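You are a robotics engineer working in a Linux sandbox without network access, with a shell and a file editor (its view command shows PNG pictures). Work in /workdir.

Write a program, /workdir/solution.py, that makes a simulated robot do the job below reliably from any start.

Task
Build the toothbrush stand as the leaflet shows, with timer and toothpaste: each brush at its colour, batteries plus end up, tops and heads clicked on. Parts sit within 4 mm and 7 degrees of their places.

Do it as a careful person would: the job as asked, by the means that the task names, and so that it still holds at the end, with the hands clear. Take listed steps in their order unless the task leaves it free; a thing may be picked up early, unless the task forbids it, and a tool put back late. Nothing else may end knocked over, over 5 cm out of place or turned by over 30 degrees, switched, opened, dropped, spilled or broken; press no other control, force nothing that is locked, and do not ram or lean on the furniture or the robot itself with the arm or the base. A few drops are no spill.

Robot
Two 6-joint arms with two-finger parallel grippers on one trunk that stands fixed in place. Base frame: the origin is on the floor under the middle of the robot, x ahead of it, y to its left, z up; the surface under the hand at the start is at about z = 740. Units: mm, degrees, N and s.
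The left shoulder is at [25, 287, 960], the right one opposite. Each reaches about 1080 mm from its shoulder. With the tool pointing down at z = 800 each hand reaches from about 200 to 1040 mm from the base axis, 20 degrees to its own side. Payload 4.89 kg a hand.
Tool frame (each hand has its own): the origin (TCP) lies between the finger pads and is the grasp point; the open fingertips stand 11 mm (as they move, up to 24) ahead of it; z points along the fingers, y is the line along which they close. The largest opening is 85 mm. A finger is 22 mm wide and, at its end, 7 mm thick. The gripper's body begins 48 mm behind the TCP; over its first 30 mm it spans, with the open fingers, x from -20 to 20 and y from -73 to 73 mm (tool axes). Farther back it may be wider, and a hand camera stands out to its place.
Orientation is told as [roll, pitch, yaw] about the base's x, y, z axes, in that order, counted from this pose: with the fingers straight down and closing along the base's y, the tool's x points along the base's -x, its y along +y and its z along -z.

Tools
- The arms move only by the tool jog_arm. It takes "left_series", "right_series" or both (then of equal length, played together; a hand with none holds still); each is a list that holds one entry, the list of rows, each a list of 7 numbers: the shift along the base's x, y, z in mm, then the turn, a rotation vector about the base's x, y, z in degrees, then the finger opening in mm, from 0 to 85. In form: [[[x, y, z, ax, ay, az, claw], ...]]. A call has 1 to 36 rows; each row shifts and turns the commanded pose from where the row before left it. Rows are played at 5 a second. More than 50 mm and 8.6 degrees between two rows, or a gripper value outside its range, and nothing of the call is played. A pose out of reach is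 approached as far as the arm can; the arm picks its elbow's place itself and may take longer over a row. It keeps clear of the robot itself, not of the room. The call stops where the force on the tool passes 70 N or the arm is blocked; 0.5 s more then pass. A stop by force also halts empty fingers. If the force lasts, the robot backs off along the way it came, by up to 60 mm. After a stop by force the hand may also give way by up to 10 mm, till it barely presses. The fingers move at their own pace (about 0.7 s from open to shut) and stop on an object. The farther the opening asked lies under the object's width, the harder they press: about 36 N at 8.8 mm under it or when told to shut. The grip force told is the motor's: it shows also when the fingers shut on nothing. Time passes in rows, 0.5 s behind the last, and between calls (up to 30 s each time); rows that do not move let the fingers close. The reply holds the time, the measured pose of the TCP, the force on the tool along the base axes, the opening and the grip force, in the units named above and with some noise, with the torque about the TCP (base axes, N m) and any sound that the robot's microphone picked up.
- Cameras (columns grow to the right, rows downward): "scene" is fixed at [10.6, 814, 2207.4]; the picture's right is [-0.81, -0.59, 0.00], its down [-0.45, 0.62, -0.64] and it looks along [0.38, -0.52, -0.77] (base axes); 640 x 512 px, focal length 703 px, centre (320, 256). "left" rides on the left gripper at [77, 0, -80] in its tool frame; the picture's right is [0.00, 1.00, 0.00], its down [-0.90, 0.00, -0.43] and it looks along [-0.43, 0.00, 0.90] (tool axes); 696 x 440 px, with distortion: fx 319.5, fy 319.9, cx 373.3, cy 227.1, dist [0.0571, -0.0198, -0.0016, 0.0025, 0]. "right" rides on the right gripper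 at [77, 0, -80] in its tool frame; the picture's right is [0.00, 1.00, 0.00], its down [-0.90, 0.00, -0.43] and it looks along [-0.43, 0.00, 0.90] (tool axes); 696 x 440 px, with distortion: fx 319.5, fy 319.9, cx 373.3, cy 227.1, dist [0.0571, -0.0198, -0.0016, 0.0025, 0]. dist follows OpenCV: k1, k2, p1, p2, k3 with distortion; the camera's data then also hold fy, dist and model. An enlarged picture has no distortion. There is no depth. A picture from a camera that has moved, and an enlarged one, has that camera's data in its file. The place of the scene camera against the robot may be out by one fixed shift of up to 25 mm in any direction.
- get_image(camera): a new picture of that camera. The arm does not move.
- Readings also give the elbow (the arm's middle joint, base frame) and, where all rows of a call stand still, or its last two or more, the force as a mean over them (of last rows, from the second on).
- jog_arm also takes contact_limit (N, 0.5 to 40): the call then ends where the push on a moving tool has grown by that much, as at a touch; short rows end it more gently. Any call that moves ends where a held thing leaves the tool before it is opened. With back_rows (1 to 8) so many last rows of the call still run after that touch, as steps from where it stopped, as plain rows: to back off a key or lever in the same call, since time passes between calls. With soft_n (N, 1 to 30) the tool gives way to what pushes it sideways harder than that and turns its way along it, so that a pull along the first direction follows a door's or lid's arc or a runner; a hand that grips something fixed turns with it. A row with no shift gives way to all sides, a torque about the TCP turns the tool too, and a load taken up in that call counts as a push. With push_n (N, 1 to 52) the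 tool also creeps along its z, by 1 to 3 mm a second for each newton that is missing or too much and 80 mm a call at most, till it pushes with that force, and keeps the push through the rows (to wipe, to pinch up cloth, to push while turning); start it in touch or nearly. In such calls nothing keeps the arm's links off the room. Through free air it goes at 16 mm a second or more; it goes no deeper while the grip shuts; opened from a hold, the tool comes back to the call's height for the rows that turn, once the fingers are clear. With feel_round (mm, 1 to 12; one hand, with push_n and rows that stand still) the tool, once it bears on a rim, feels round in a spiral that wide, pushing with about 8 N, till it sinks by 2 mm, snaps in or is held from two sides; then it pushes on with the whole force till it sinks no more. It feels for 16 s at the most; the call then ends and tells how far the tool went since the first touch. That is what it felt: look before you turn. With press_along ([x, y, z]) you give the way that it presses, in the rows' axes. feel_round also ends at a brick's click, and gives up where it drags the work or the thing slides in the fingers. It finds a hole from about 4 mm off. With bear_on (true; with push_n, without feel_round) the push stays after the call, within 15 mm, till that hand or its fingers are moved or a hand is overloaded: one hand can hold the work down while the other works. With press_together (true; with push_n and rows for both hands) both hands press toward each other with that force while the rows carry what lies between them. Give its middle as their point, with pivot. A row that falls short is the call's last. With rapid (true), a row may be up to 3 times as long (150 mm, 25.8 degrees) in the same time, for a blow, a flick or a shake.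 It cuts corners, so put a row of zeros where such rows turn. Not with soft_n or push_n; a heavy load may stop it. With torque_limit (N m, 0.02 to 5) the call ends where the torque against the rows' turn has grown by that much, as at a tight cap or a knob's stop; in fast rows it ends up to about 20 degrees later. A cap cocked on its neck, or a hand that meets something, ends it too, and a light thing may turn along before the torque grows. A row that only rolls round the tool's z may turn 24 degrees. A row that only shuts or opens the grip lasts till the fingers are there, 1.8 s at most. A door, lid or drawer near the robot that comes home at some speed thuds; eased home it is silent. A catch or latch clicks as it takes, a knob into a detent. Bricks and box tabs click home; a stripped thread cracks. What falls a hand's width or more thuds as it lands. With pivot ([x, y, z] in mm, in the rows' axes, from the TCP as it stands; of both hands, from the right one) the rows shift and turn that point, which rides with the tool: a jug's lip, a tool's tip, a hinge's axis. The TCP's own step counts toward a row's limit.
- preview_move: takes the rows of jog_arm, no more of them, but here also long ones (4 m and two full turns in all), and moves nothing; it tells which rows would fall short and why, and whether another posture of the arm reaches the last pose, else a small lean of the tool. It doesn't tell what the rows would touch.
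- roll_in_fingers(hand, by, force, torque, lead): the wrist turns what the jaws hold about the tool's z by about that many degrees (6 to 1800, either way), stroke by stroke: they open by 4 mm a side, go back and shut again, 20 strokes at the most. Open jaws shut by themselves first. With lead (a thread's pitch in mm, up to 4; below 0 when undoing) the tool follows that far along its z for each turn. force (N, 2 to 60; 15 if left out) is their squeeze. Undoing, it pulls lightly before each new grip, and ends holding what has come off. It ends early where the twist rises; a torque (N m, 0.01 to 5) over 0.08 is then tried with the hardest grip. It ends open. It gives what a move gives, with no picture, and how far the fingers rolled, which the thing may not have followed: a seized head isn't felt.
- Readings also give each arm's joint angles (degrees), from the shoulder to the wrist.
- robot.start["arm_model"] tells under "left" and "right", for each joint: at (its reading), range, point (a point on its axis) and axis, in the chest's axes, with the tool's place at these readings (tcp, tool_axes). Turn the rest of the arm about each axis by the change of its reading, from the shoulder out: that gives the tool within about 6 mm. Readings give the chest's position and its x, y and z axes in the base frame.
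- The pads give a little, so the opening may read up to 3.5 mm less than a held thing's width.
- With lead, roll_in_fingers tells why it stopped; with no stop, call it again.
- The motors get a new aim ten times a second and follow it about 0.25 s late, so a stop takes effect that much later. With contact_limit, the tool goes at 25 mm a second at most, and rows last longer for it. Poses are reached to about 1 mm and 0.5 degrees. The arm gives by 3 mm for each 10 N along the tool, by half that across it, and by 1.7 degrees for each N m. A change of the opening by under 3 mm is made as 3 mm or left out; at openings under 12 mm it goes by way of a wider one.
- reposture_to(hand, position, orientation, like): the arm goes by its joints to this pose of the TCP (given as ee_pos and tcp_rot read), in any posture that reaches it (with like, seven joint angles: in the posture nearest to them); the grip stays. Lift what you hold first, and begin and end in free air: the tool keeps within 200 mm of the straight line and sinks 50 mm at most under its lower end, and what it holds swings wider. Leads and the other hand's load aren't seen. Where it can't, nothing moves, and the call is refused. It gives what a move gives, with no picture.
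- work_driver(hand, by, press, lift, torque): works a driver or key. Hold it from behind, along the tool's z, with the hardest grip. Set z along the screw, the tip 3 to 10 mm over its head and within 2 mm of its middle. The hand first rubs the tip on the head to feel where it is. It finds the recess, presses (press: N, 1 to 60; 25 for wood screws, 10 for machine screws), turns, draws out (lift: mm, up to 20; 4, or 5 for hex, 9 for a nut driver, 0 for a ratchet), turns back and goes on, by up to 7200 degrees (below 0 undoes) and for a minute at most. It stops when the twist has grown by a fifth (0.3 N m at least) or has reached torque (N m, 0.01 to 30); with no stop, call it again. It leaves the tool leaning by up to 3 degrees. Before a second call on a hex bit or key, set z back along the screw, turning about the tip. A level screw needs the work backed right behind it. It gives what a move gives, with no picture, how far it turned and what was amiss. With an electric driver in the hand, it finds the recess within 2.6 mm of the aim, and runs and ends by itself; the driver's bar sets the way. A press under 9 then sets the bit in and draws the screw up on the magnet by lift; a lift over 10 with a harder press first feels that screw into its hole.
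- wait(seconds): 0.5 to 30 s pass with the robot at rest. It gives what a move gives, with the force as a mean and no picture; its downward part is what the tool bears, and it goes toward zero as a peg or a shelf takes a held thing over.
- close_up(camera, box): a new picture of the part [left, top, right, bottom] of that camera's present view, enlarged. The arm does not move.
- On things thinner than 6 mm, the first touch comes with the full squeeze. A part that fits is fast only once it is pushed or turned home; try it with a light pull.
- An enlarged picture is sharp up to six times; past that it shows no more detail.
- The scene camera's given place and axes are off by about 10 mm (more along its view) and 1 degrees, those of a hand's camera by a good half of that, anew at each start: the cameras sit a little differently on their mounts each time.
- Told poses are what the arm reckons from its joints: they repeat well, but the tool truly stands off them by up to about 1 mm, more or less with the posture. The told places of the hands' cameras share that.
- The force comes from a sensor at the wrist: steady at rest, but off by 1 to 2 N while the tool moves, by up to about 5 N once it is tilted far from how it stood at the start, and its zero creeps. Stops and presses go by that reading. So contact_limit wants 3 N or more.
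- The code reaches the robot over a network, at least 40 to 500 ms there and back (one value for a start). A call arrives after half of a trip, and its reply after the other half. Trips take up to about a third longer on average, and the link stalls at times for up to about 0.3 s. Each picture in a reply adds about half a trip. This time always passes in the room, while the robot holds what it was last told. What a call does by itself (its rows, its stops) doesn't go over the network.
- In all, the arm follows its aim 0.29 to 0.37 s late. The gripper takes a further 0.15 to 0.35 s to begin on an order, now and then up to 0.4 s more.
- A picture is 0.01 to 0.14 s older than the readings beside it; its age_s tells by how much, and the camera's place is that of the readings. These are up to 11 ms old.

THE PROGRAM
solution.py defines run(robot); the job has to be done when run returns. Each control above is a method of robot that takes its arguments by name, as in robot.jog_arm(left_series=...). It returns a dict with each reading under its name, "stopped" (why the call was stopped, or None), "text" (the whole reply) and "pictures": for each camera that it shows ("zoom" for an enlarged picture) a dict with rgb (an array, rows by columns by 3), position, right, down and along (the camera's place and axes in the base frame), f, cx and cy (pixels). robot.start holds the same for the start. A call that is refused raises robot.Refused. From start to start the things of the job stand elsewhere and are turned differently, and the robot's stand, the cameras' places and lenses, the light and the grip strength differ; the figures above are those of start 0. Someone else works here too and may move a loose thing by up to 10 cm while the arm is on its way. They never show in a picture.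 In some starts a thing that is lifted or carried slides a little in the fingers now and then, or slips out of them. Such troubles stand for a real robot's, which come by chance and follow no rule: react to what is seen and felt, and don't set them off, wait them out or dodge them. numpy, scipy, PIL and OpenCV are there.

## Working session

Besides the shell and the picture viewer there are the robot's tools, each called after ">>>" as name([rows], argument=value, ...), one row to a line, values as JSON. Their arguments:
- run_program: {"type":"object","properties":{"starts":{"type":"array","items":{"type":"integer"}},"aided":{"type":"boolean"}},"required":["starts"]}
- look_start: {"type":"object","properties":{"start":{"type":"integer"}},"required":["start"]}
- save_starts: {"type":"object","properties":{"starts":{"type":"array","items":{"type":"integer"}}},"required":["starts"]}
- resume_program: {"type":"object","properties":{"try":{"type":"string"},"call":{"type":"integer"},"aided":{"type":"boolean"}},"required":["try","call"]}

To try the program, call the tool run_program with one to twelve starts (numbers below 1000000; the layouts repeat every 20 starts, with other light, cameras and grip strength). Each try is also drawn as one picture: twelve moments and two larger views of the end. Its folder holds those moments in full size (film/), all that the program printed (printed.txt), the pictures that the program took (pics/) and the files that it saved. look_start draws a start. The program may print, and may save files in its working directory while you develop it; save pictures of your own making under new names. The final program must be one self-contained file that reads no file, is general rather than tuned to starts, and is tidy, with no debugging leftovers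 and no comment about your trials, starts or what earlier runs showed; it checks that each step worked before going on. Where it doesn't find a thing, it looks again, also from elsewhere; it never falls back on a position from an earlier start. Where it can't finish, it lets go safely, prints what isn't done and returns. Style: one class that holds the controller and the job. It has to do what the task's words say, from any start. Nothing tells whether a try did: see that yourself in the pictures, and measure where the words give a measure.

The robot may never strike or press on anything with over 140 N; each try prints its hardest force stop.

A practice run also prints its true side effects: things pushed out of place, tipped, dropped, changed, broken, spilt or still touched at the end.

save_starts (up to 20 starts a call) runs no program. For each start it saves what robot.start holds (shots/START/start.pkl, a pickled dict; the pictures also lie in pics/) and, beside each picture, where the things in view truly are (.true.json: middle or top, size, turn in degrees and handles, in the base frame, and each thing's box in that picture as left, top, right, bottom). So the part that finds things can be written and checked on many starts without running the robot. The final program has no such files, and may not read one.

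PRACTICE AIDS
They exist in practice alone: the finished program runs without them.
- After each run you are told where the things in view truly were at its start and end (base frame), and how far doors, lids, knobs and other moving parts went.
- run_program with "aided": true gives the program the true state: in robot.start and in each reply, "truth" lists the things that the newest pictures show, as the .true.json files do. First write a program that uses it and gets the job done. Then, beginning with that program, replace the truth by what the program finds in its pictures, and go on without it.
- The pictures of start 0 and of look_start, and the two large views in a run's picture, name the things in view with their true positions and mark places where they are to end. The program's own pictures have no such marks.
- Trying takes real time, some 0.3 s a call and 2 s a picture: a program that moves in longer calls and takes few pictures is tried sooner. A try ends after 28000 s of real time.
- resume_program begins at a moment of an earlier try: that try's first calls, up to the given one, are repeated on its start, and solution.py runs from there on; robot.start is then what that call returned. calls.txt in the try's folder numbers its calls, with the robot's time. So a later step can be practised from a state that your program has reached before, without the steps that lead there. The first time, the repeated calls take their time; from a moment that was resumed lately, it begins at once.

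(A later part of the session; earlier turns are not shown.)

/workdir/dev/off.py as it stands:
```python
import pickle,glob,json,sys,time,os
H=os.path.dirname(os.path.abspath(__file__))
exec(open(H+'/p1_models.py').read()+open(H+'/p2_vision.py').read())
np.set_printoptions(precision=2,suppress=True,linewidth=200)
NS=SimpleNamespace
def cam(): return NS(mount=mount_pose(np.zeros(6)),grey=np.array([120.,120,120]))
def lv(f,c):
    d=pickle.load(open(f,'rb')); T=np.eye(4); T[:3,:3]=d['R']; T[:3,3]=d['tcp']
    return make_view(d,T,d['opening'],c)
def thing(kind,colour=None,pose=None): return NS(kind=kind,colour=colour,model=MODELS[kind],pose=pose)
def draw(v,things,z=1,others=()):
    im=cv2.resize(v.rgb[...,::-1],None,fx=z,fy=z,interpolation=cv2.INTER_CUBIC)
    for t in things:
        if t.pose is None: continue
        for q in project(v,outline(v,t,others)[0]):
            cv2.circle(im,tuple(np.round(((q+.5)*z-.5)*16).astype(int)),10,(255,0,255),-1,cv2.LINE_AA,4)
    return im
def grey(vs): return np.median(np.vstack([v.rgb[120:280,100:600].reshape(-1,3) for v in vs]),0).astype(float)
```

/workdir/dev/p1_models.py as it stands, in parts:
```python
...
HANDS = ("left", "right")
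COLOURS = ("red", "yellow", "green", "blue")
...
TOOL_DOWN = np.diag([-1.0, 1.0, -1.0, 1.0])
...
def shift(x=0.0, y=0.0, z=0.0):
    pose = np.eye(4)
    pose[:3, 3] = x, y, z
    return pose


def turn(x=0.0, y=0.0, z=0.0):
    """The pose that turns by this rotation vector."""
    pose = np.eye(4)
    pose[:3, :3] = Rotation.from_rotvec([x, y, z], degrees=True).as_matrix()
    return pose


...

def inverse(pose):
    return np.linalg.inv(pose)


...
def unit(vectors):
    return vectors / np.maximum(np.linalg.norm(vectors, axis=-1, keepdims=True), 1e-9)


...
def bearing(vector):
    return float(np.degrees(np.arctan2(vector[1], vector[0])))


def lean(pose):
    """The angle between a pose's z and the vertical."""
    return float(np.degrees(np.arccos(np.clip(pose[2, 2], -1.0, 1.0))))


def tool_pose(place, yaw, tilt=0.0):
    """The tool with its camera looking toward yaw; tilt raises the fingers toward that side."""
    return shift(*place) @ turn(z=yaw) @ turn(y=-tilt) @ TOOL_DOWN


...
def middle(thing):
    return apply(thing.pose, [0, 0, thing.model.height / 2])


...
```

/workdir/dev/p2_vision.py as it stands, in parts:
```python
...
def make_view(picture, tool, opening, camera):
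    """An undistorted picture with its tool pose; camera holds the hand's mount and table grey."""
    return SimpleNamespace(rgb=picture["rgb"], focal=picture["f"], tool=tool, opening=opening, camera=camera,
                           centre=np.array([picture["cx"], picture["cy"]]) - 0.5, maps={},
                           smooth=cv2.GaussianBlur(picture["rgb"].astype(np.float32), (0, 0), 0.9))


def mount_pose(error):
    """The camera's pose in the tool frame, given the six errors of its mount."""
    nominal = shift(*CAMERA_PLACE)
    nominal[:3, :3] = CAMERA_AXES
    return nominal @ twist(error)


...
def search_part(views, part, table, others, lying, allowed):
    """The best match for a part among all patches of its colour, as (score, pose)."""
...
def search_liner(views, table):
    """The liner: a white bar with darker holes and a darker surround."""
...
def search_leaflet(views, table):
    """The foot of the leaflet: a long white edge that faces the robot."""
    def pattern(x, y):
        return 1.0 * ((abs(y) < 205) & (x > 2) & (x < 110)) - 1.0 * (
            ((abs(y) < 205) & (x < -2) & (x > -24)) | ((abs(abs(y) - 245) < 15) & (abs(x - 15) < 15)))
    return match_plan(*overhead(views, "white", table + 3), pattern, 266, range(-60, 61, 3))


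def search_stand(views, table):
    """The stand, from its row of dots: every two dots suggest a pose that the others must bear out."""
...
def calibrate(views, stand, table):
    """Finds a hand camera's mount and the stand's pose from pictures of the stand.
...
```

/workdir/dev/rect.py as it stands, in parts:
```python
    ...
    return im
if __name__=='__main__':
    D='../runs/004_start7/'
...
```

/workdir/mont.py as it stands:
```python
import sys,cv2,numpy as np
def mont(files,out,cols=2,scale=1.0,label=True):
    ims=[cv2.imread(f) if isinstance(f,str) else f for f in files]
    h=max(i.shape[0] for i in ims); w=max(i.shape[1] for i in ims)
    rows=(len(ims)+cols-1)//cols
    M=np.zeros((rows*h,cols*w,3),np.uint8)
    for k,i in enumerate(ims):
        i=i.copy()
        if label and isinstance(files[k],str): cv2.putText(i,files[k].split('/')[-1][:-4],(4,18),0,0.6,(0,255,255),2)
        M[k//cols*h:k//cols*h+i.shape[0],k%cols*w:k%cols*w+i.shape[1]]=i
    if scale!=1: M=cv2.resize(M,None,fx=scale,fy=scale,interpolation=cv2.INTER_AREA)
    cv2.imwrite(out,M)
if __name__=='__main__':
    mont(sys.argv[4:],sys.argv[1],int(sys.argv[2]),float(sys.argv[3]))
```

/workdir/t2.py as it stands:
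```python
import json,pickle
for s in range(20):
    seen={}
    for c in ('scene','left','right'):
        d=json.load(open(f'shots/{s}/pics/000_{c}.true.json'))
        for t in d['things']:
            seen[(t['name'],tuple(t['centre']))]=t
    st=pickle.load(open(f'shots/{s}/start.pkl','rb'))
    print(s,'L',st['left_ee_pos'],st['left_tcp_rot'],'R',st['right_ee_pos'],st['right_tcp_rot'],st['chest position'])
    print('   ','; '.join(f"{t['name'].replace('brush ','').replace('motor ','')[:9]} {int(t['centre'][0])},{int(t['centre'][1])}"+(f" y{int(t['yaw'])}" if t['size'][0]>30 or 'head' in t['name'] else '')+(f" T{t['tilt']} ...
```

View /tmp/m.png

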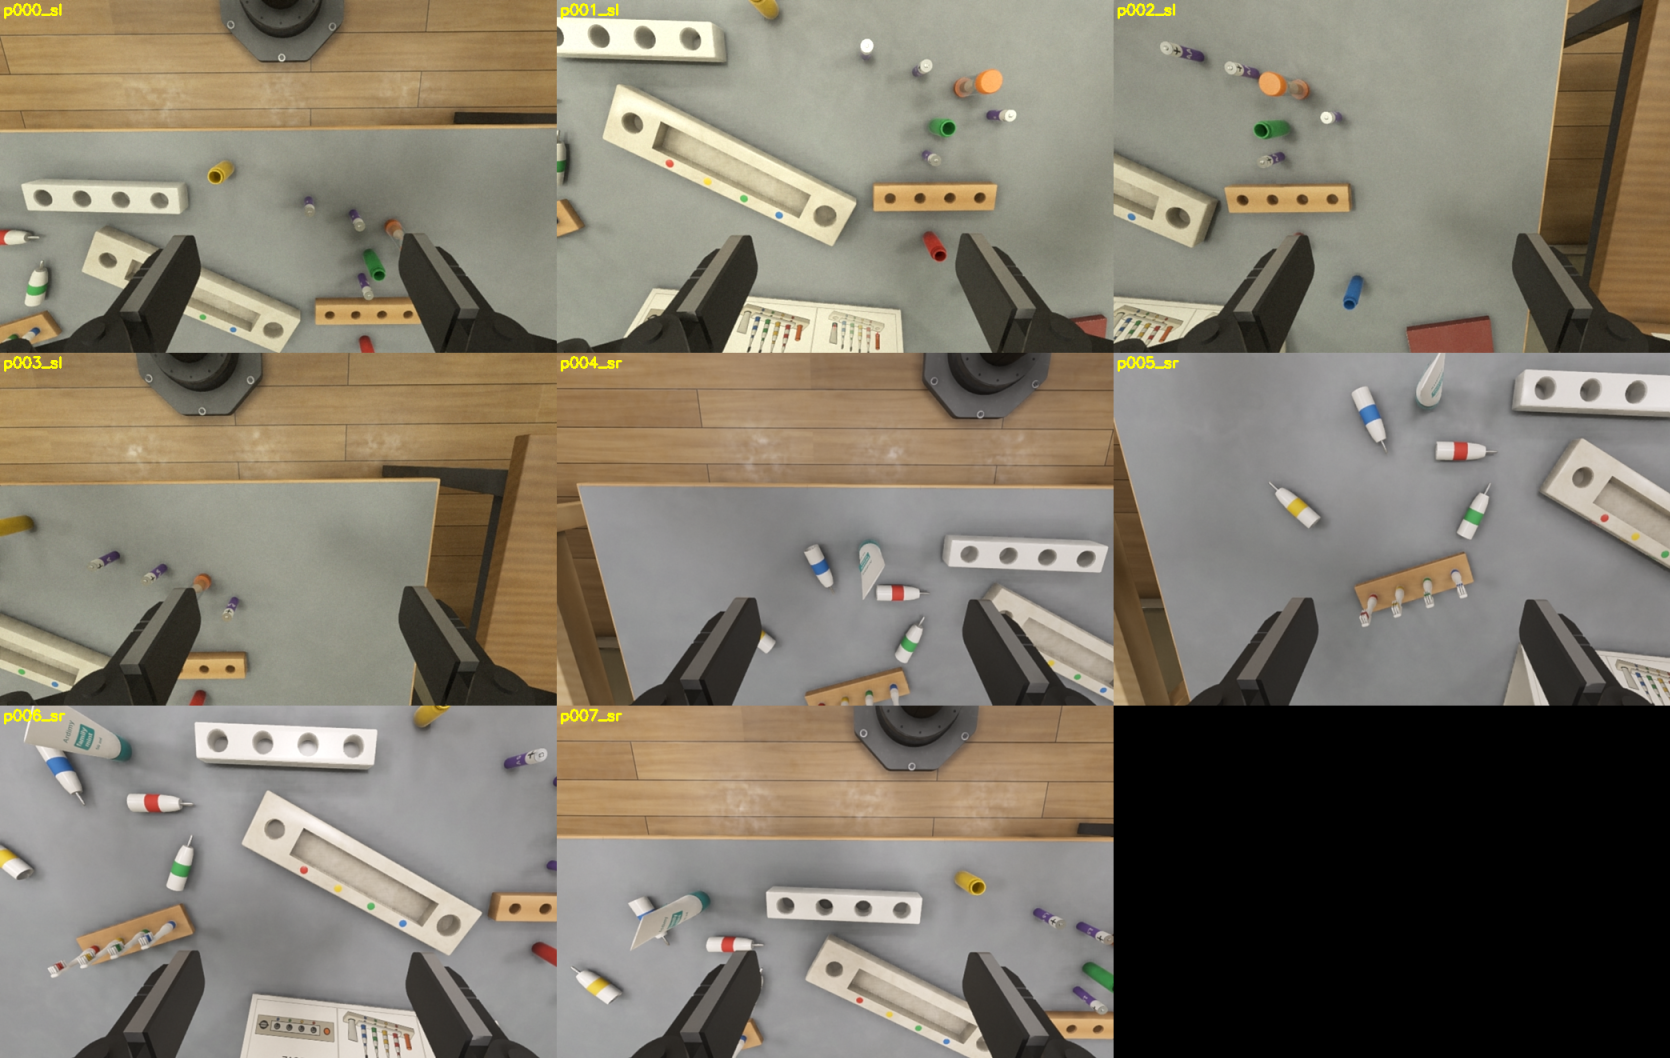

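```bash
cd /workdir/dev; cat > t_find.py <<'EOF'
from off import *
def table_grey(vs):
    px=np.vstack([v.rgb[60:280:4,100:600:4].reshape(-1,3) for v in vs]).astype(float)
    sat=1-px.min(1)/np.maximum(px.max(1),1)
    return np.median(px[(sat<0.25)&(px.max(1)>50)],0)
def load(s):
    cams={h:cam() for h in 'lr'}; V={}
    for h in 'lr':
        V[h]=[lv(f,cams[h]) for f in sorted(glob.glob(f'../runs/006_start{s}/p*_s{h}.pkl'))]
        cams[h].grey=table_grey(V[h])
    return cams,V
if __name__=='__main__':
  for s in map(int,sys.argv[1:]):
    t0=time.time()
    cams,V=load(s); vs=V['l']+V['r']
    truth=json.load(open(f'../runs/006_start{s}/truth.json'))
    sc,pose=search_stand(vs,740); stand=thing('stand',None,pose)
    q={}
    for h in 'lr':
        good=[v for v in V[h] if search_stand([v],740)[0]>0.6]
        if good: q[h]=(len(good),round(calibrate(good,stand,740),2))
    print('start',s,'grey',cams['l'].grey,cams['r'].grey,'stand',round(sc,2),stand.pose[:3,3],round(bearing(stand.pose[:3,0]),1),q,'t',round(time.time()-t0,1))
    sc,pose=search_liner(vs,740); liner=thing('liner',None,pose); print('  liner',round(sc,2),pose[:3,3],bearing(pose[:3,0]),'t',round(time.time()-t0,1))
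    sc,pose=search_leaflet(vs,740); print('  leaflet',round(sc,2),pose[:3,3],bearing(pose[:3,0]),'t',round(time.time()-t0,1))
    found=[stand,liner]
    parts=[thing(k,c) for k in ('barrel','top','head') for c in COLOURS]+[thing('battery','purple') for _ in range(4)]+[thing('timer','orange'),thing('paste','teal')]
    for p in parts:
        res=[search_part(vs,p,740,found,lying,lambda x:True) for lying in ((False,True) if p.kind=='top' else (False,))]
        sc,p.pose=max(res,key=lambda r:r[0])
        if p.pose is None: print('  ',p.kind,p.colour,'NONE'); continue
        m=middle(p)
        cand=[t for t in truth if p.kind in t['name'].replace('toothpaste','paste') and (p.colour in t['name'] or p.colour not in COLOURS)]
        err=min([np.linalg.norm(m-t['centre']) for t in cand],default=-1)
        print('  ',p.kind,p.colour,[round(r[0],2) for r in res],m,'lean',round(lean(p.pose)),'err',round(err,1),'t',round(time.time()-t0,1))
        found.append(p)
    for i,v in enumerate(vs): cv2.imwrite(f'/tmp/f{s}_{i}.png',draw(v,found))
EOF
python t_find.py 0 2
```

```text
start 0 grey [153. 153. 139.] [145. 144. 144.] stand 0.98 [ 696.35 -110.28  740.01] 61.6 {'l': (1, 0.86), 'r': (2, 0.75)} t 0.6
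  liner 0.65 [ 526. -222.  740.] 87.0 t 1.6
  leaflet 0.39 [ 434. -264.  743.] 0.0 t 2.4
   barrel red [np.float64(0.87)] [814.82 184.98 769.  ] lean 0 err 10.2 t 2.4
   barrel yellow [np.float64(0.86)] [488.48 -48.47 769.  ] lean 0 err 2.5 t 2.5
   barrel green [np.float64(0.86)] [635.62 174.49 769.  ] lean 0 err 0.8 t 2.6
   barrel blue [np.float64(0.91)] [892.89 264.52 769.  ] lean 0 err 2.9 t 2.6
   top red [np.float64(0.33), np.float64(0.8)] [ 594.13 -388.99  750.78] lean 91 err 2.3 t 3.2
   top yellow [np.float64(0.23), np.float64(0.78)] [ 666.15 -636.37  750.78] lean 91 err 2.3 t 4.0
   top green [np.float64(0.3), np.float64(0.76)] [ 674.47 -370.69  750.78] lean 91 err -1 t 4.6
   top blue [np.float64(0.23), np.float64(0.65)] [ 560.87 -514.95  750.78] lean 91 err -1 t 5.2
   head red [np.float64(0.31)] [ 814.87 -524.43  789.  ] lean 0 err 5.1 t 5.7
   head yellow [np.float64(0.27)] [ 664.13 -628.02  789.  ] lean 0 err 195.3 t 6.5
   head green [np.float64(0.25)] [ 693.4 -370.5  789. ] lean 0 err -1 t 7.0
   head blue [np.float64(0.15)] [ 772.81 -398.67  789.  ] lean 0 err -1 t 7.6
   battery purple [np.float64(0.3)] [620.2  252.78 765.15] lean 0 err 0.3 t 7.7
   battery purple [np.float64(0.27)] [562.63 146.06 765.15] lean 0 err 2.2 t 7.7
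   battery purple [np.float64(0.26)] [540.83  75.29 765.15] lean 0 err 1.5 t 7.8
   battery purple [np.float64(0.32)] [562.15 145.95 765.15] lean 0 err 2.0 t 7.9
   timer orange [np.float64(0.61)] [584.79 205.89 782.5 ] lean 0 err 0.9 t 8.0
   paste teal [np.float64(0.39)] [ 526.44 -444.02  800.  ] lean 0 err 1.7 t 8.3
start 2 grey [117. 119. 124.] [142. 140. 138.] stand 1.0 [523.63 -94.42 740.01] -90.7 {'l': (2, 0.89), 'r': (2, 0.83)} t 0.5
  liner 0.57 [ 424. -176.  740.] 84.0 t 1.5
  leaflet 0.49 [ 804. -188.  743.] 9.0 t 2.3
   barrel red [np.float64(0.8)] [656.16  99.56 769.  ] lean 0 err 2.2 t 2.4
   barrel yellow [np.float64(0.8)] [662.52  31.36 769.  ] lean 0 err 4.4 t 2.5
   barrel green [np.float64(0.82)] [495.83 159.08 769.  ] lean 0 err 2.6 t 2.6
   barrel blue [np.float64(0.83)] [738.55  54.7  769.  ] lean 0 err 2.6 t 2.6
   top red [np.float64(0.37), np.float64(0.23)] [ 599.36 -311.18  781.5 ] lean 0 err 4.9 t 4.1
   top yellow [np.float64(0.27), np.float64(0.74)] [ 587.64 -617.01  750.78] lean 91 err 5.5 t 5.3
   top green [np.float64(0.3), np.float64(0.68)] [ 672.57 -306.49  750.78] lean 91 err -1 t 6.2
   top blue [np.float64(0.31), np.float64(0.86)] [ 580.22 -432.09  750.78] lean 91 err -1 t 7.1
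   head red [np.float64(0.11)] [ 599.39 -315.15  789.  ] lean 0 err 250.8 t 8.6
   head yellow [np.float64(0.32)] [ 722.14 -483.49  789.  ] lean 0 err 4.7 t 10.1
   head green [np.float64(0.15)] [ 841.43 -154.02  777.  ] lean 0 err -1 t 10.7
   head blue [np.float64(0.2)] [ 709.02 -395.23  789.  ] lean 0 err -1 t 11.8
   battery purple [np.float64(0.38)] [603.11 310.04 765.15] lean 0 err 2.9 t 11.9
   battery purple [np.float64(0.32)] [615.8  271.02 765.15] lean 0 err 2.7 t 11.9
   battery purple [np.float64(0.26)] [605.98 -40.34 765.15] lean 0 err 3.8 t 12.0
   battery purple [np.float64(0.28)] [606.6  -39.83 765.15] lean 0 err 4.0 t 12.0
   timer orange [np.float64(0.5)] [437.91 -34.86 782.5 ] lean 0 err 5.7 t 12.2
   paste teal [np.float64(0.26)] [ 495.66 -327.46  800.  ] lean 0 err 5.1 t 12.7
```

```bash
cd /workdir; python -c "
import pickle,pprint
s=pickle.load(open('shots/7/start.pkl','rb'))
print([k for k in s])
m=s['arm_model']
for h in ('left','right'):
    print(h); 
    for k,v in m[h].items():
        if isinstance(v,list) and isinstance(v[0],dict):
            for j in v: print('   ',j)
        else: print('  ',k,v)
print([k for k in m]); print(s['left_joint angles'],s['left_ee_pos'],s['left_elbow']); print(s['text'][:1500])
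print({k:(v if k!='rgb' else v.shape) for k,v in s['pictures']['left'].items()})
"; cat runs/006_start0/calls.txt | head -8
```

```text
['stopped', 'text', 'clock', 'left_ee_pos', 'left_tcp_rot', 'left_force', 'left_ft_torque', 'left_opening', 'left_gripper_force', 'left_joint angles', 'left_elbow', 'right_ee_pos', 'right_tcp_rot', 'right_force', 'right_ft_torque', 'right_opening', 'right_gripper_force', 'right_joint angles', 'right_elbow', 'chest position', 'chest axes', 'pictures', 'arm_model']
left
   at [20.91, 12.52, 0.0, 86.14, 98.67, 89.98, 20.9]
   range [[-170.0, 170.0], [-95.0, 112.0], [0.0, 0.0], [2.0, 164.0], [-66.0, 273.0], [-170.0, 170.0], [-175.0, 175.0]]
   point [[60.0, 420.0, 0.0], [10.8, 291.1, 0.0], [10.8, 291.1, 0.0], [143.6, 380.6, 414.9], [505.6, 242.3, 355.9], [460.3, 123.6, 355.9], [553.7, 87.9, 255.9]]
   axis [[0.0, 0.0, -1.0], [0.3569, 0.9341, 0.0], [0.0, 0.0, 0.0], [0.3569, 0.9341, 0.0], [-0.3569, -0.9341, 0.0], [0.9341, -0.3569, 0.0002], [0.0, 0.0005, 1.0]]
   slides [False, False, False, False, False, False, False]
   tcp [553.7, 87.8, 113.8]
   tool_axes [[-1.0, 0.0002, 0.0], [0.0002, 1.0, -0.0005], [0.0, -0.0005, -1.0]]
right
   at [-0.68, -1.65, 0.0, 99.15, 97.55, 89.99, -0.66]
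   range [[-170.0, 170.0], [-95.0, 112.0], [0.0, 0.0], [2.0, 164.0], [-66.0, 273.0], [-170.0, 170.0], [-175.0, 175.0]]
   point [[60.0, -420.0, 0.0], [61.6, -282.0, 0.0], [61.6, -282.0, 0.0], [47.9, -412.9, 424.8], [436.5, -417.5, 373.6], [438.0, -290.5, 373.6], [538.1, -291.6, 273.7]]
   axis [[0.0, 0.0, 1.0], [0.0119, 0.9999, 0.0], [0.0, 0.0, 0.0], [0.0119, 0.9999, 0.0], [-0.0119, -0.9999, 0.0], [-0.9999, 0.0119, -0.0008], [0.0008, 0.0002, -1.0]]
   slides [False, False, False, False, False, False, False]
   tcp [538.2, -291.6, 131.7]
   tool_axes [[-1.0, 0.0004, -0.0008], [0.0004, 1.0, 0.0002], [0.0008, 0.0002, -1.0]]
['left', 'right']
[20.9, 12.5, 0.0, 86.1, 98.7, 90.0, 20.9] [553.8, 87.7, 1073.9] [144.0, 381.2, 1375.3]
clock: 0.0
left_ee_pos: [553.8, 87.7, 1073.9]
left_tcp_rot: [0.0, 0.0, 0.0]
left_force: [0.0, 0.0, 0.0]
left_ft_torque: [0.0, 0.0, 0.0]
left_opening: 85.1
left_gripper_force: 0.0
left_joint angles: [20.9, 12.5, 0.0, 86.1, 98.7, 90.0, 20.9]
left_elbow: [144.0, 381.2, 1375.3]
right_ee_pos: [538.3, -291.8, 1091.6]
right_tcp_rot: [0.0, 0.0, 0.0]
right_force: [0.0, 0.0, 0.0]
right_ft_torque: [0.0, 0.0, 0.0]
right_opening: 85.1
right_gripper_force: 0.0
right_joint angles: [-0.7, -1.6, 0.0, 99.2, 97.6, 90.0, -0.7]
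right_elbow: [47.9, -412.8, 1385.1]
chest position: [-0.0, 0.0, 959.9]
chest axes: [[1.0, 0.0, 0.0], [0.0, 1.0, 0.0], [0.0, 0.0, 1.0]]
{'position': array([ 477.3,   87. , 1153. ]), 'right': array([-0.001 ,  1.    , -0.0019]), 'down': array([0.903 , 0.0016, 0.4297]), 'along': array([ 0.4297, -0.0012, -0.903 ]), 'f': 319.5, 'cx': 373.3, 'cy': 227.1, 'fy': 319.9, 'dist': array([ 0.0571, -0.0198, -0.0016,  0.0025,  0.    ]), 'model': 'radial', 'age_s': 0.111, 'rgb': (440, 696, 3)}
1 1.8 s jog_arm
2 3.2 s jog_arm
3 4.4 s wait
4 4.5 s close_up
5 6.4 s jog_arm
6 7.6 s wait
7 7.8 s close_up
8 10.1 s jog_arm
```

```bash
cd /workdir/dev; python - <<'EOF'
import re
s=open('p1_models.py').read()
s=s.replace("""    pose[:3, :3] = Rotation.from_rotvec([x, y, z], degrees=True).as_matrix()
    return pose
""","""    pose[:3, :3] = cv2.Rodrigues(np.radians([x, y, z]))[0]
    return pose
""")
s=s.replace('''def inverse(pose):''','''def difference(goal, pose):
    """The shift and the rotation vector, in the base's axes, that take a pose to the goal."""
    rotation = Rotation.from_matrix(goal[:3, :3] @ pose[:3, :3].T)
    return np.r_[goal[:3, 3] - pose[:3, 3], rotation.as_rotvec(degrees=True)]


def advance(pose, six):
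    return shift(*pose[:3, 3] + six[:3]) @ turn(*six[3:]) @ shift(*-pose[:3, 3]) @ pose


def inverse(pose):''')
open('p1_models.py','w').write(s)
EOF
cat > x1.py <<'EOF'


class Lab:
    def __init__(self, robot):
        self.robot, self.readings = robot, dict(robot.start)
        self.cameras = {hand: SimpleNamespace(mount=mount_pose(np.zeros(6)), grey=np.array([130.,130,130])) for hand in HANDS}
        self.claws = dict.fromkeys(HANDS, 85.0)
        self.n=0
    def tool(self, hand):
        pose = shift(*self.readings[f"{hand}_ee_pos"])
        pose[:3, :3] = Rotation.from_euler("xyz", self.readings[f"{hand}_tcp_rot"], degrees=True).as_matrix()
        return pose @ TOOL_DOWN
    def say(self,hand,tag,reply):
        r=self.readings
        known=('left_','right_','chest','clock','left joints','right joints')
        print(f"{tag:10s} t{r['clock']} {r[hand+'_ee_pos']} {r[hand+'_tcp_rot']} F{r[hand+'_force']} T{r[hand+'_ft_torque']} o{r[hand+'_opening']}/{r[hand+'_gripper_force']}",' | '.join(l for l in reply['text'].split('\n') if not l.startswith(known) and 'truth' not in l)[:400], 'STOP:'+str(reply['stopped']) if reply['stopped'] else '')
    def jog(self, hand, rows, tag='', **options):
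        rows=[[float(v) for v in r] for r in rows]
        for first in range(0, len(rows), 36):
            reply = self.robot.jog_arm(**{f"{hand}_series": [rows[first:first + 36]]}, **options)
            self.readings.update(reply)
            if reply["stopped"]: break
        self.claws[hand]=rows[-1][6]
        self.say(hand,tag,reply)
        return reply
    def go(self,hand,goal,claw=None,step=45,tag='go',**o):
        d=difference(goal,self.tool(hand)); n=int(max(1,np.ceil(np.linalg.norm(d[:3])/step),np.ceil(np.linalg.norm(d[3:])/8)))
        return self.jog(hand,[[*d/n,self.claws[hand] if claw is None else claw]]*n,tag,**o)
    def dz(self,hand,z,step=45,tag='dz',**o): return self.go(hand,shift(z=z)@self.tool(hand),step=step,tag=tag,**o)
    def wait(self,hand,s=0.5):
        r=self.robot.wait(seconds=s); self.readings.update(r); self.say(hand,'wait',r)
    def grip(self,hand,w): return self.jog(hand,[[0]*6+[w]],'grip')
    def look(self,hand,tag,box=(0,0,696,440)):
        import pickle
        r=self.robot.close_up(camera=hand,box=[float(b) for b in box]); p=r['pictures']['zoom']; T=self.tool(hand)
        d=dict(p,tcp=T[:3,3],R=T[:3,:3],opening=self.readings[hand+'_opening'],truth=r.get('truth'))
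        pickle.dump(d,open(f'p{self.n:03d}_{tag}.pkl','wb')); cv2.imwrite(f'p{self.n:03d}_{tag}.png',p['rgb'][...,::-1]); self.n+=1
        self.truth=r.get('truth')
        return make_view(p,T,d['opening'],self.cameras[hand])
EOF
cat > x2.py <<'EOF'
def run(robot):
    np.set_printoptions(precision=2,suppress=True,linewidth=200)
    x=Lab(robot); L='left'
    x.go('right',tool_pose([480,-520,1100],0))
    x.go(L,tool_pose([560,60,1050],0)); x.wait(L); x.look(L,'a')
    for t in x.truth: print(t['name'],t['centre'],t['yaw'])
    T={t['name']:t for t in x.truth}
    b=np.array(T['red brush barrel']['centre'])
    x.go(L,tool_pose([b[0],b[1],900],0),claw=40); x.wait(L)
    x.go(L,tool_pose([b[0],b[1],740+32+24.5],0),step=20); x.wait(L)
    x.grip(L,0); x.wait(L); x.look(L,'held')
    x.dz(L,30); x.wait(L); x.look(L,'held')
    x.dz(L,-27); x.wait(L)
    x.dz(L,-12,step=1,contact_limit=4,tag='touch'); x.wait(L)
    x.jog(L,[[0]*6+[0]]*2,'zero'); 
    x.jog(L,[[0,0,10,0,0,0,0]],'up10'); x.wait(L)
    x.dz(L,-25,step=5,contact_limit=4,tag='touchfast'); x.wait(L)
    x.jog(L,[[0,0,10,0,0,0,0]],'up10'); x.wait(L)
    x.dz(L,-25,step=2,contact_limit=4,tag='touch2'); x.wait(L)
    x.jog(L,[[0]*6+[0]]*5,'push20',push_n=20); x.wait(L)
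    x.jog(L,[[0]*6+[0]]*5,'push48',push_n=48); x.wait(L)
    x.jog(L,[[0]*6+[0]]*15,'push48',push_n=48); x.wait(L)
    x.jog(L,[[0,0,20,0,0,0,0]],'up20'); x.wait(L); x.look(L,'held')
    x.dz(L,-25,step=2,contact_limit=4,tag='touch2'); x.wait(L)
    x.jog(L,[[0,0,-2,0,0,0,0]]*5,'plain10'); x.wait(L)
    x.jog(L,[[0,0,-2,0,0,0,0]]*2,'plain4'); x.wait(L)
    x.jog(L,[[0,0,14,0,0,0,0]],'up14'); x.wait(L)
    x.grip(L,40); x.dz(L,100); x.wait(L)
    for k in range(6): x.jog(L,[[0.3,0,0,0,0,0,40]],'x.3'); 
    for k in range(6): x.jog(L,[[-0.3,0,0,0,0,0,40]],'x-.3'); 
    for k in range(4): x.jog(L,[[0,0,0,0,0,0.15,40]],'az.15'); 
    for k in range(4): x.jog(L,[[0,0,0,0,0,-0.15,40]],'az-.15'); 
EOF
cat p1_models.py p2_vision.py x1.py x2.py > ../solution.py; cd ..; python t2.py | sed -n 15,16p
```

```text
7 L [553.8, 87.7, 1073.9] [0.0, 0.0, 0.0] R [538.3, -291.8, 1091.6] [0.0, 0.0, 0.0] [-0.0, 0.0, 959.9]
    stone sta 543,-55 y-90; white lin 379,-28 y-90; red barre 688,-19; battery 530,347; yellow ba 648,119; battery 496,281; green bar 471,387; battery 709,359; blue barr 370,212; battery 662,404; sand time 438,51; mint toot 410,-198 y25; red top 441,-335 T91; red head 672,-440 y-106; yellow to 435,-410 T91; yellow he 684,-397 y-106 {752.0, 739.0, 740.0}
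```

>>> run_program(starts=[7], aided=true)

```text
start 7: the program ran to its end; ended at 78 s after 67 calls; force stops 1, the hardest at 70 N; side effects: none; picture: runs/007_start7/film.png
truly, at the start (base frame, mm): stone stand middle [543.0, -55.0, 753.0], turned -90.0 degrees; white liner middle [379.0, -28.0, 756.0], turned -90.0 degrees; red brush barrel middle [688.0, -19.0, 769.0], turned 149.0 degrees; brush battery middle [530.0, 347.0, 765.0], turned 41.0 degrees; yellow brush barrel middle [648.0, 119.0, 769.0], turned -72.0 degrees; brush battery middle [496.0, 281.0, 765.0], turned -15.0 degrees; green brush barrel middle [471.0, 387.0, 769.0], turned -7.0 degrees; brush battery middle [709.0, 359.0, 765.0], turned -92.0 degrees; blue brush barrel middle [370.0, 212.0, 769.0], turned -3.0 degrees; brush battery middle [662.0, 404.0, 765.0], turned 52.0 degrees; sand timer middle [438.0, 51.0, 782.0], turned 34.0 degrees; mint toothpaste middle [410.0, -198.0, 800.0], turned 25.0 degrees; red motor top middle [441.0, -335.0, 751.0], turned -156.0 degrees; red brush head middle [672.0, -440.0, 789.0], turned -106.0 degrees; yellow motor top middle [435.0, -410.0, 751.0], turned -174.0 degrees; yellow brush head middle [684.0, -397.0, 789.0], turned -106.0 degrees
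truly, at the end (base frame, mm): stone stand middle [543.0, -55.0, 753.0], turned -90.0 degrees; white liner middle [379.0, -28.0, 756.0], turned -90.0 degrees; red brush barrel middle [687.0, -20.0, 769.0], turned 146.0 degrees; brush battery middle [530.0, 347.0, 765.0], turned 41.0 degrees; yellow brush barrel middle [648.0, 119.0, 769.0], turned -72.0 degrees; brush battery middle [496.0, 281.0, 765.0], turned -15.0 degrees; green brush barrel middle [471.0, 387.0, 769.0], turned -7.0 degrees; brush battery middle [709.0, 359.0, 765.0], turned -92.0 degrees; blue brush barrel middle [370.0, 212.0, 769.0], turned -3.0 degrees; brush battery middle [662.0, 404.0, 765.0], turned 52.0 degrees; sand timer middle [438.0, 51.0, 782.0], turned 34.0 degrees; mint toothpaste middle [410.0, -198.0, 800.0], turned 25.0 degrees; red motor top middle [441.0, -335.0, 751.0], turned -156.0 degrees; red brush head middle [672.0, -440.0, 789.0], turned -106.0 degrees; yellow motor top middle [435.0, -410.0, 751.0], turned -174.0 degrees; yellow brush head middle [684.0, -397.0, 789.0], turned -106.0 degrees
-0.9, 0.6] T[0.13, 0.03, -0.01] o40.3/0.0 stops so far: 1, the hardest at 70 N 
x.3        t62.8 [689.6, -19.6, 913.5] [-0.1, -0.2, 0.0] F[0.1, -0.5, 0.2] T[0.08, 0.02, 0.0] o40.3/0.1 stops so far: 1, the hardest at 70 N 
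x.3        t63.8 [689.7, -19.7, 913.6] [-0.1, -0.2, 0.0] F[0.3, -0.4, 0.3] T[0.06, 0.04, 0.01] o40.3/0.0 stops so far: 1, the hardest at 70 N 
x.3        t64.7 [689.7, -19.7, 913.6] [-0.1, -0.2, 0.0] F[0.1, -0.4, 0.2] T[0.07, 0.03, 0.0] o40.3/0.1 stops so far: 1, the hardest at 70 N 
x-.3       t65.7 [689.6, -19.7, 913.6] [-0.1, -0.2, 0.0] F[0.3, -0.2, 0.3] T[0.03, 0.04, 0.0] o40.3/0.1 stops so far: 1, the hardest at 70 N 
x-.3       t66.6 [689.7, -19.7, 913.6] [-0.1, -0.2, 0.0] F[0.3, -0.4, 0.3] T[0.07, 0.04, 0.01] o40.3/0.0 stops so far: 1, the hardest at 70 N 
x-.3       t67.6 [689.7, -19.7, 913.6] [-0.1, -0.2, 0.0] F[0.1, -0.4, 0.3] T[0.07, 0.02, 0.01] o40.3/0.0 stops so far: 1, the hardest at 70 N 
x-.3       t68.5 [689.0, -19.0, 913.7] [-0.1, -0.3, 0.0] F[0.7, -0.6, 0.4] T[0.09, 0.1, 0.0] o40.3/0.2 stops so far: 1, the hardest at 70 N 
x-.3       t69.5 [688.2, -19.8, 913.6] [-0.1, -0.2, 0.0] F[0.7, -0.8, 0.8] T[0.13, 0.11, 0.01] o40.3/0.0 stops so far: 1, the hardest at 70 N 
x-.3       t70.5 [688.3, -19.8, 913.6] [-0.1, -0.2, 0.0] F[0.4, -0.6, 0.9] T[0.1, 0.06, 0.01] o40.3/0.0 stops so far: 1, the hardest at 70 N 
az.15      t71.4 [688.3, -19.7, 913.6] [-0.1, -0.2, 0.0] F[0.7, -0.7, 0.7] T[0.11, 0.09, 0.01] o40.3/0.0 stops so far: 1, the hardest at 70 N 
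az.15      t72.4 [688.3, -19.7, 913.6] [-0.1, -0.2, 0.0] F[0.7, -0.4, 0.8] T[0.08, 0.11, 0.01] o40.3/0.1 stops so far: 1, the hardest at 70 N 
az.15      t73.3 [688.3, -19.7, 913.6] [-0.1, -0.2, 0.5] F[0.3, -0.7, 0.8] T[0.1, 0.03, 0.0] o40.3/0.0 stops so far: 1, the hardest at 70 N 
az.15      t74.3 [688.3, -19.7, 913.6] [-0.1, -0.2, 0.5] F[0.4, -0.6, 0.7] T[0.09, 0.04, 0.0] o40.3/0.1 stops so far: 1, the hardest at 70 N 
az-.15     t75.2 [688.3, -19.7, 913.6] [-0.1, -0.2, 0.5] F[0.4, -0.6, 0.6] T[0.08, 0.06, 0.01] o40.3/0.1 stops so far: 1, the hardest at 70 N 
az-.15     t76.2 [688.3, -19.8, 913.6] [-0.1, -0.2, 0.5] F[0.2, -0.8, 0.6] T[0.11, 0.03, 0.01] o40.3/0.0 stops so far: 1, the hardest at 70 N 
az-.15     t77.2 [688.3, -19.7, 913.6] [-0.1, -0.2, 0.0] F[0.2, -0.4, 0.7] T[0.06, 0.01, 0.0] o40.3/0.0 stops so far: 1, the hardest at 70 N 
az-.15     t78.1 [688.3, -19.7, 913.6] [-0.1, -0.2, 0.0] F[0.0, -0.5, 0.7] T[0.05, 0.0, 0.01] o40.3/0.2 stops so far: 1, the hardest at 70 N
```

```bash
cd /workdir; sed -i 's/stops so far: [0-9]*, the hardest at [0-9]* N//' runs/007_start7/printed.txt; grep -v "^[a-z ]* \[" runs/007_start7/printed.txt | head -48 | cut -c1-420
```

```text
go         t1.9 [480.2, -519.6, 1099.9] [0.2, -0.1, 0.0] F[0.2, 0.0, 0.2] T[-0.01, 0.04, 0.0] o85.1/0.1  
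go         t2.9 [559.3, 59.6, 1050.2] [0.1, 0.0, 0.0] F[-0.1, -0.8, 0.0] T[0.1, -0.03, 0.0] o85.1/0.0  
wait       t4.0 [559.5, 59.9, 1049.9] [0.0, 0.0, 0.0] F[-0.2, -0.4, 0.4] T[0.06, -0.03, 0.0] o85.1/0.1  
go         t6.3 [688.8, -19.0, 899.8] [-0.1, 0.0, 0.0] F[0.1, -0.6, -0.1] T[0.07, 0.03, 0.01] o40.3/0.1  
wait       t7.4 [688.7, -19.1, 900.1] [-0.1, 0.0, 0.0] F[-0.1, -0.8, -0.2] T[0.11, 0.01, 0.01] o40.7/0.1  
go         t9.4 [687.7, -19.1, 796.7] [-0.1, 0.1, 0.0] F[0.3, -0.7, 0.1] T[0.09, 0.03, -0.01] o40.7/0.0  
wait       t10.5 [687.7, -18.9, 796.4] [-0.1, 0.0, 0.0] F[0.2, -0.6, 0.6] T[0.08, 0.02, -0.01] o40.7/0.0  
grip       t12.1 [687.7, -18.9, 796.4] [-0.1, 0.0, 0.0] F[0.3, -0.6, 0.4] T[0.07, 0.05, -0.01] o22.6/46.9  
wait       t13.2 [687.7, -18.9, 796.4] [-0.1, 0.0, 0.0] F[0.2, -0.5, 0.5] T[0.06, 0.03, -0.01] o22.6/46.6  
dz         t14.4 [687.3, -18.6, 826.3] [-0.1, 0.1, 0.0] F[0.6, -0.2, -0.2] T[0.02, 0.08, -0.01] o22.6/46.5  
wait       t15.6 [687.4, -18.7, 826.3] [-0.1, 0.0, 0.0] F[0.7, -0.2, 0.2] T[0.02, 0.08, -0.02] o22.6/47.3  
dz         t17.0 [688.1, -19.5, 813.8] [-0.1, -0.1, 0.0] F[0.2, -0.4, 3.5] T[0.09, 0.01, 0.01] o22.9/0.9  | stopped in row 1 (left hand): the force on the tool passed its limit at 70 N (the readings are from after the stop); the commanded pose is now the measured one STOP:stopped in row 1 (left hand): the force on the tool passed its limit at 70 N (the readings are from after the stop); the commanded pose is now the 
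wait       t18.1 [688.5, -19.5, 814.2] [-0.2, -0.1, 0.0] F[0.5, -0.5, 4.6] T[0.18, 0.11, -0.01] o18.5/47.1  
touch      t19.6 [688.6, -19.5, 814.2] [-0.3, -0.1, 0.0] F[0.7, -0.8, 1.0] T[0.1, 0.07, 0.0] o18.5/47.1  | stopped in row 4 (left hand): the force on the tool changed by as much as was asked; the commanded pose now lies on the row's line, as far along as the tool got STOP:stopped in row 4 (left hand): the force on the tool changed by as much as was asked; the commanded pose now lies on the row's line, as far along as
wait       t20.7 [688.6, -19.5, 814.2] [-0.3, -0.1, 0.0] F[0.4, -1.0, 0.5] T[0.17, 0.06, 0.0] o18.5/46.6  
zero       t21.9 [688.6, -19.5, 814.2] [-0.3, -0.1, 0.0] F[0.6, -0.9, 0.6] T[0.15, 0.1, -0.01] o18.5/46.8  
up10       t22.8 [688.7, -19.3, 823.7] [-0.3, -0.1, 0.0] F[0.3, -0.1, -0.2] T[0.02, 0.04, -0.01] o18.5/46.6  
wait       t24.0 [688.7, -19.3, 823.6] [-0.3, -0.1, 0.0] F[0.1, 0.1, -0.2] T[-0.01, -0.01, -0.01] o18.5/46.7  
touchfast  t25.6 [688.7, -19.5, 814.2] [-0.3, -0.1, 0.0] F[0.0, -0.6, 1.5] T[0.08, -0.02, -0.01] o18.5/46.8  | stopped in row 4 (left hand): the force on the tool changed by as much as was asked; the commanded pose now lies on the row's line, as far along as the tool got STOP:stopped in row 4 (left hand): the force on the tool changed by as much as was asked; the commanded pose now lies on the row's line, as far alon
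wait       t26.7 [688.6, -19.4, 814.2] [-0.3, -0.1, 0.0] F[-0.1, -0.5, 0.6] T[0.07, -0.02, -0.02] o18.5/47.1  
up10       t27.7 [688.6, -19.3, 823.6] [-0.3, -0.1, 0.0] F[0.4, 0.0, -0.2] T[-0.01, 0.05, -0.03] o18.5/46.7  
wait       t28.8 [688.7, -19.3, 823.5] [-0.3, -0.1, 0.0] F[0.5, 0.0, -0.2] T[0.0, 0.07, -0.02] o18.5/46.3  
touch2     t31.1 [688.9, -19.7, 813.9] [-0.3, -0.1, 0.0] F[0.8, -0.5, 1.1] T[0.04, 0.1, 0.0] o18.5/46.8  | stopped in row 8 (left hand): the force on the tool changed by as much as was asked; the commanded pose now lies on the row's line, as far along as the tool got STOP:stopped in row 8 (left hand): the force on the tool changed by as much as was asked; the commanded pose now lies on the row's line, as far along as
wait       t32.2 [688.8, -19.6, 813.9] [-0.3, -0.1, 0.0] F[0.6, -0.3, 0.8] T[0.05, 0.07, 0.0] o18.5/46.5  
push20     t34.0 [688.8, -19.9, 813.9] [-0.2, -0.3, 0.0] F[-2.4, 0.7, 19.9] T[0.18, 0.22, 0.02] o18.5/46.9  
wait       t35.1 [688.8, -19.9, 813.9] [-0.2, -0.3, 0.0] F[-2.3, 0.5, 19.8] T[0.19, 0.2, 0.02] o18.5/46.6  
push48     t36.9 [689.6, -19.9, 813.8] [-0.3, -0.6, 0.0] F[-7.9, 4.2, 47.1] T[0.27, 0.36, 0.02] o18.5/46.8  
wait       t38.0 [689.8, -20.0, 813.8] [-0.4, -0.7, 0.0] F[-7.4, 3.9, 47.2] T[0.26, 0.33, 0.02] o18.5/46.7  
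push48     t41.8 [689.9, -20.3, 813.6] [-0.4, -0.8, 0.0] F[-5.9, 4.4, 48.8] T[0.27, 0.27, 0.02] o18.5/47.0  
wait       t42.9 [690.0, -20.4, 813.6] [-0.4, -0.8, 0.0] F[-5.4, 3.9, 48.3] T[0.24, 0.26, 0.01] o18.5/47.5  
up20       t43.9 [689.9, -20.1, 813.7] [-0.5, -0.6, 0.0] F[2.7, -1.0, 9.8] T[0.0, -0.15, -0.02] o18.5/46.5  
wait       t45.0 [689.8, -20.1, 813.7] [-0.5, -0.6, 0.0] F[2.6, -0.5, 10.1] T[-0.03, -0.09, -0.02] o18.5/46.5  
touch2     t46.6 [689.2, -19.7, 813.7] [-0.5, -0.6, 0.0] F[0.2, -0.8, 2.0] T[0.04, 0.03, 0.0] o18.5/46.9  | stopped in row 3 (left hand): the force on the tool changed by as much as was asked; the commanded pose now lies on the row's line, as far along as the tool got STOP:stopped in row 3 (left hand): the force on the tool changed by as much as was asked; the commanded pose now lies on the row's line, as far along a
wait       t47.8 [687.8, -19.7, 814.0] [-0.1, -0.2, 0.0] F[0.4, -0.3, 0.7] T[0.06, 0.05, 0.0] o18.5/46.5  
plain10    t49.6 [688.0, -19.8, 814.0] [-0.1, -0.2, 0.0] F[-4.2, 2.3, 20.5] T[0.15, 0.26, -0.02] o18.5/46.3  
wait       t50.7 [688.1, -19.9, 814.0] [-0.2, -0.3, 0.0] F[-4.2, 2.1, 20.4] T[0.16, 0.21, -0.01] o18.5/46.8  
plain4     t51.9 [688.3, -20.0, 814.0] [-0.1, -0.3, 0.0] F[-5.9, 3.2, 28.6] T[0.21, 0.3, -0.02] o18.5/46.8  
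wait       t53.0 [688.4, -19.8, 814.1] [-0.1, -0.3, 0.0] F[-5.8, 2.8, 28.3] T[0.23, 0.24, -0.01] o18.5/46.3  
up14       t54.0 [688.5, -19.8, 814.1] [-0.1, -0.3, 0.0] F[0.6, -0.5, 1.2] T[0.08, 0.04, 0.0] o18.5/47.1  
wait       t55.1 [688.5, -19.8, 814.1] [-0.1, -0.2, 0.0] F[0.0, -0.6, 0.9] T[0.1, 0.01, -0.01] o18.5/46.7  
grip       t56.5 [688.5, -19.8, 814.0] [-0.1, -0.2, 0.0] F[0.3, -0.4, 0.1] T[0.05, 0.02, 0.01] o40.3/0.1  
dz         t57.8 [688.2, -19.9, 913.4] [-0.1, -0.2, 0.0] F[0.3, -0.6, 0.1] T[0.08, 0.04, -0.01] o40.3/0.1  
wait       t59.0 [688.2, -19.9, 913.6] [-0.1, -0.2, 0.0] F[0.1, -0.5, 0.2] T[0.07, 0.0, 0.0] o40.3/0.0  
x.3        t60.0 [688.2, -19.9, 913.5] [-0.1, -0.2, 0.0] F[0.0, -0.6, 0.3] T[0.09, 0.0, 0.01] o40.3/0.1  
x.3        t60.9 [688.2, -19.9, 913.5] [-0.1, -0.2, 0.0] F[0.1, -0.4, 0.3] T[0.06, 0.01, 0.01] o40.3/0.1  
x.3        t61.9 [689.1, -19.2, 913.7] [-0.1, -0.2, 0.0] F[0.2, -0.9, 0.6] T[0.13, 0.03, -0.01] o40.3/0.0  
x.3        t62.8 [689.6, -19.6, 913.5] [-0.1, -0.2, 0.0] F[0.1, -0.5, 0.2] T[0.08, 0.02, 0.0] o40.3/0.1  
x.3        t63.8 [689.7, -19.7, 913.6] [-0.1, -0.2, 0.0] F[0.3, -0.4, 0.3] T[0.06, 0.04, 0.01] o40.3/0.0  
```

```bash
cd /workdir; python mont.py /tmp/m.png 2 1.0 runs/007_start7/p00[1-3]*.png; cat runs/007_start7/calls.txt | sed -n 8,20p
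```

```text
8 10.5 s wait
9 12.1 s jog_arm
10 13.2 s wait
11 13.4 s close_up
12 14.4 s jog_arm
13 15.6 s wait
14 15.8 s close_up
15 17.0 s jog_arm
16 18.1 s wait
17 19.6 s jog_arm
18 20.7 s wait
19 21.9 s jog_arm
20 22.8 s jog_arm
```

View /tmp/m.png

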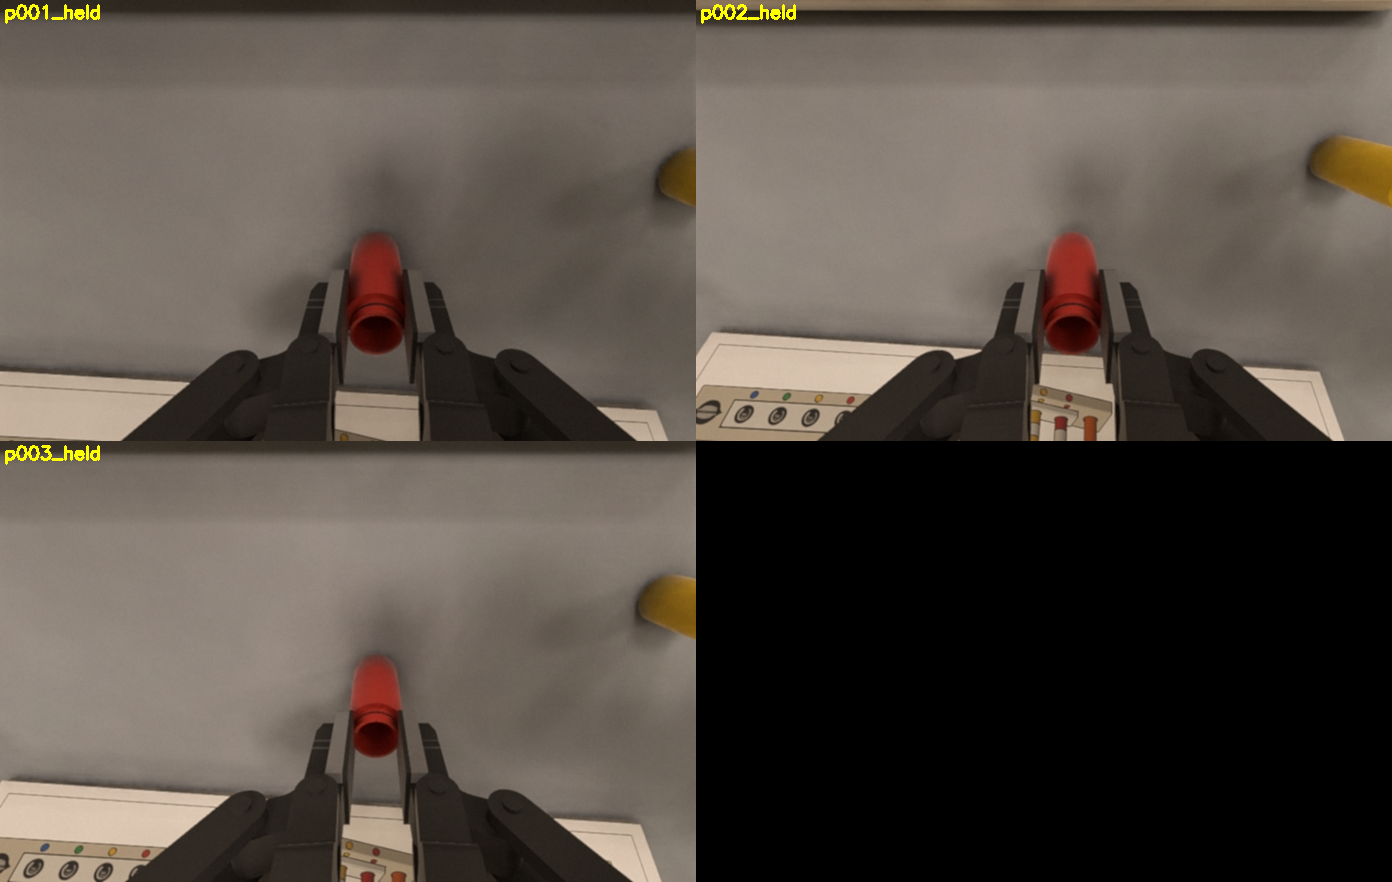

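```bash
cd /workdir/dev; cat > x2.py <<'EOF'
def run(robot):
    np.set_printoptions(precision=2,suppress=True,linewidth=200)
    x=Lab(robot); L='left'
    x.say=lambda *a:None
    cmd=[x.tool(L)]
    def rows(ds):
        x.jog(L,[[*d,40] for d in ds])
        for d in ds: cmd[0]=advance(cmd[0],np.array(d,float))
    def err():
        return -difference(cmd[0],x.tool(L))
    x.go('right',tool_pose([480,-520,1100],0))
    d=difference(tool_pose([560,-50,900],0),cmd[0]); rows([d/8]*8); x.wait(L); print('first',err())
    rad=unit(np.array([500,-470,0.])); tan=np.array([-rad[1],rad[0],0])
    def show(tag):
        e=err(); c=cmd[0]; p=x.tool(L)
        print(tag,'cmd tan %.2f rad %.2f yaw %.2f | got tan %.2f rad %.2f yaw %.2f | err tan %.2f rad %.2f z %.2f'%(c[:3,3]@tan,c[:3,3]@rad,bearing(-c[:3,0]),p[:3,3]@tan,p[:3,3]@rad,bearing(-p[:3,0]),e[:3]@tan,e[:3]@rad,e[2]),e[3:],x.readings['left_joint angles'])
    for k in range(14): rows([[*0.3*tan,0,0,0.12]]); show('creep')
    rng=np.random.default_rng(1)
    for k in range(10):
        s=(-1)**k*(10+rng.uniform(0,2)); rows([[*s*tan,0,0,s/4]]); show('step'); 
    for k in range(10):
        s=(-1)**k*(10+rng.uniform(0,2)); rows([[*s*w*tan,0,0,s*w/4] for w in (.5,.3,.13,.05,.02)]); show('ease'); 
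    for k in range(10):
        o=rng.uniform(-1,1); u=np.r_[tan+rad,1,1,1.]
        rows([np.r_[o*tan,0,0,o/2]]+[u*w for w in (2,-3.5,2.5,-1.6,0.6,0)]); show('dither'); 
EOF
cat p1_models.py p2_vision.py x1.py x2.py > ../solution.py
```

```text
(no output)
```

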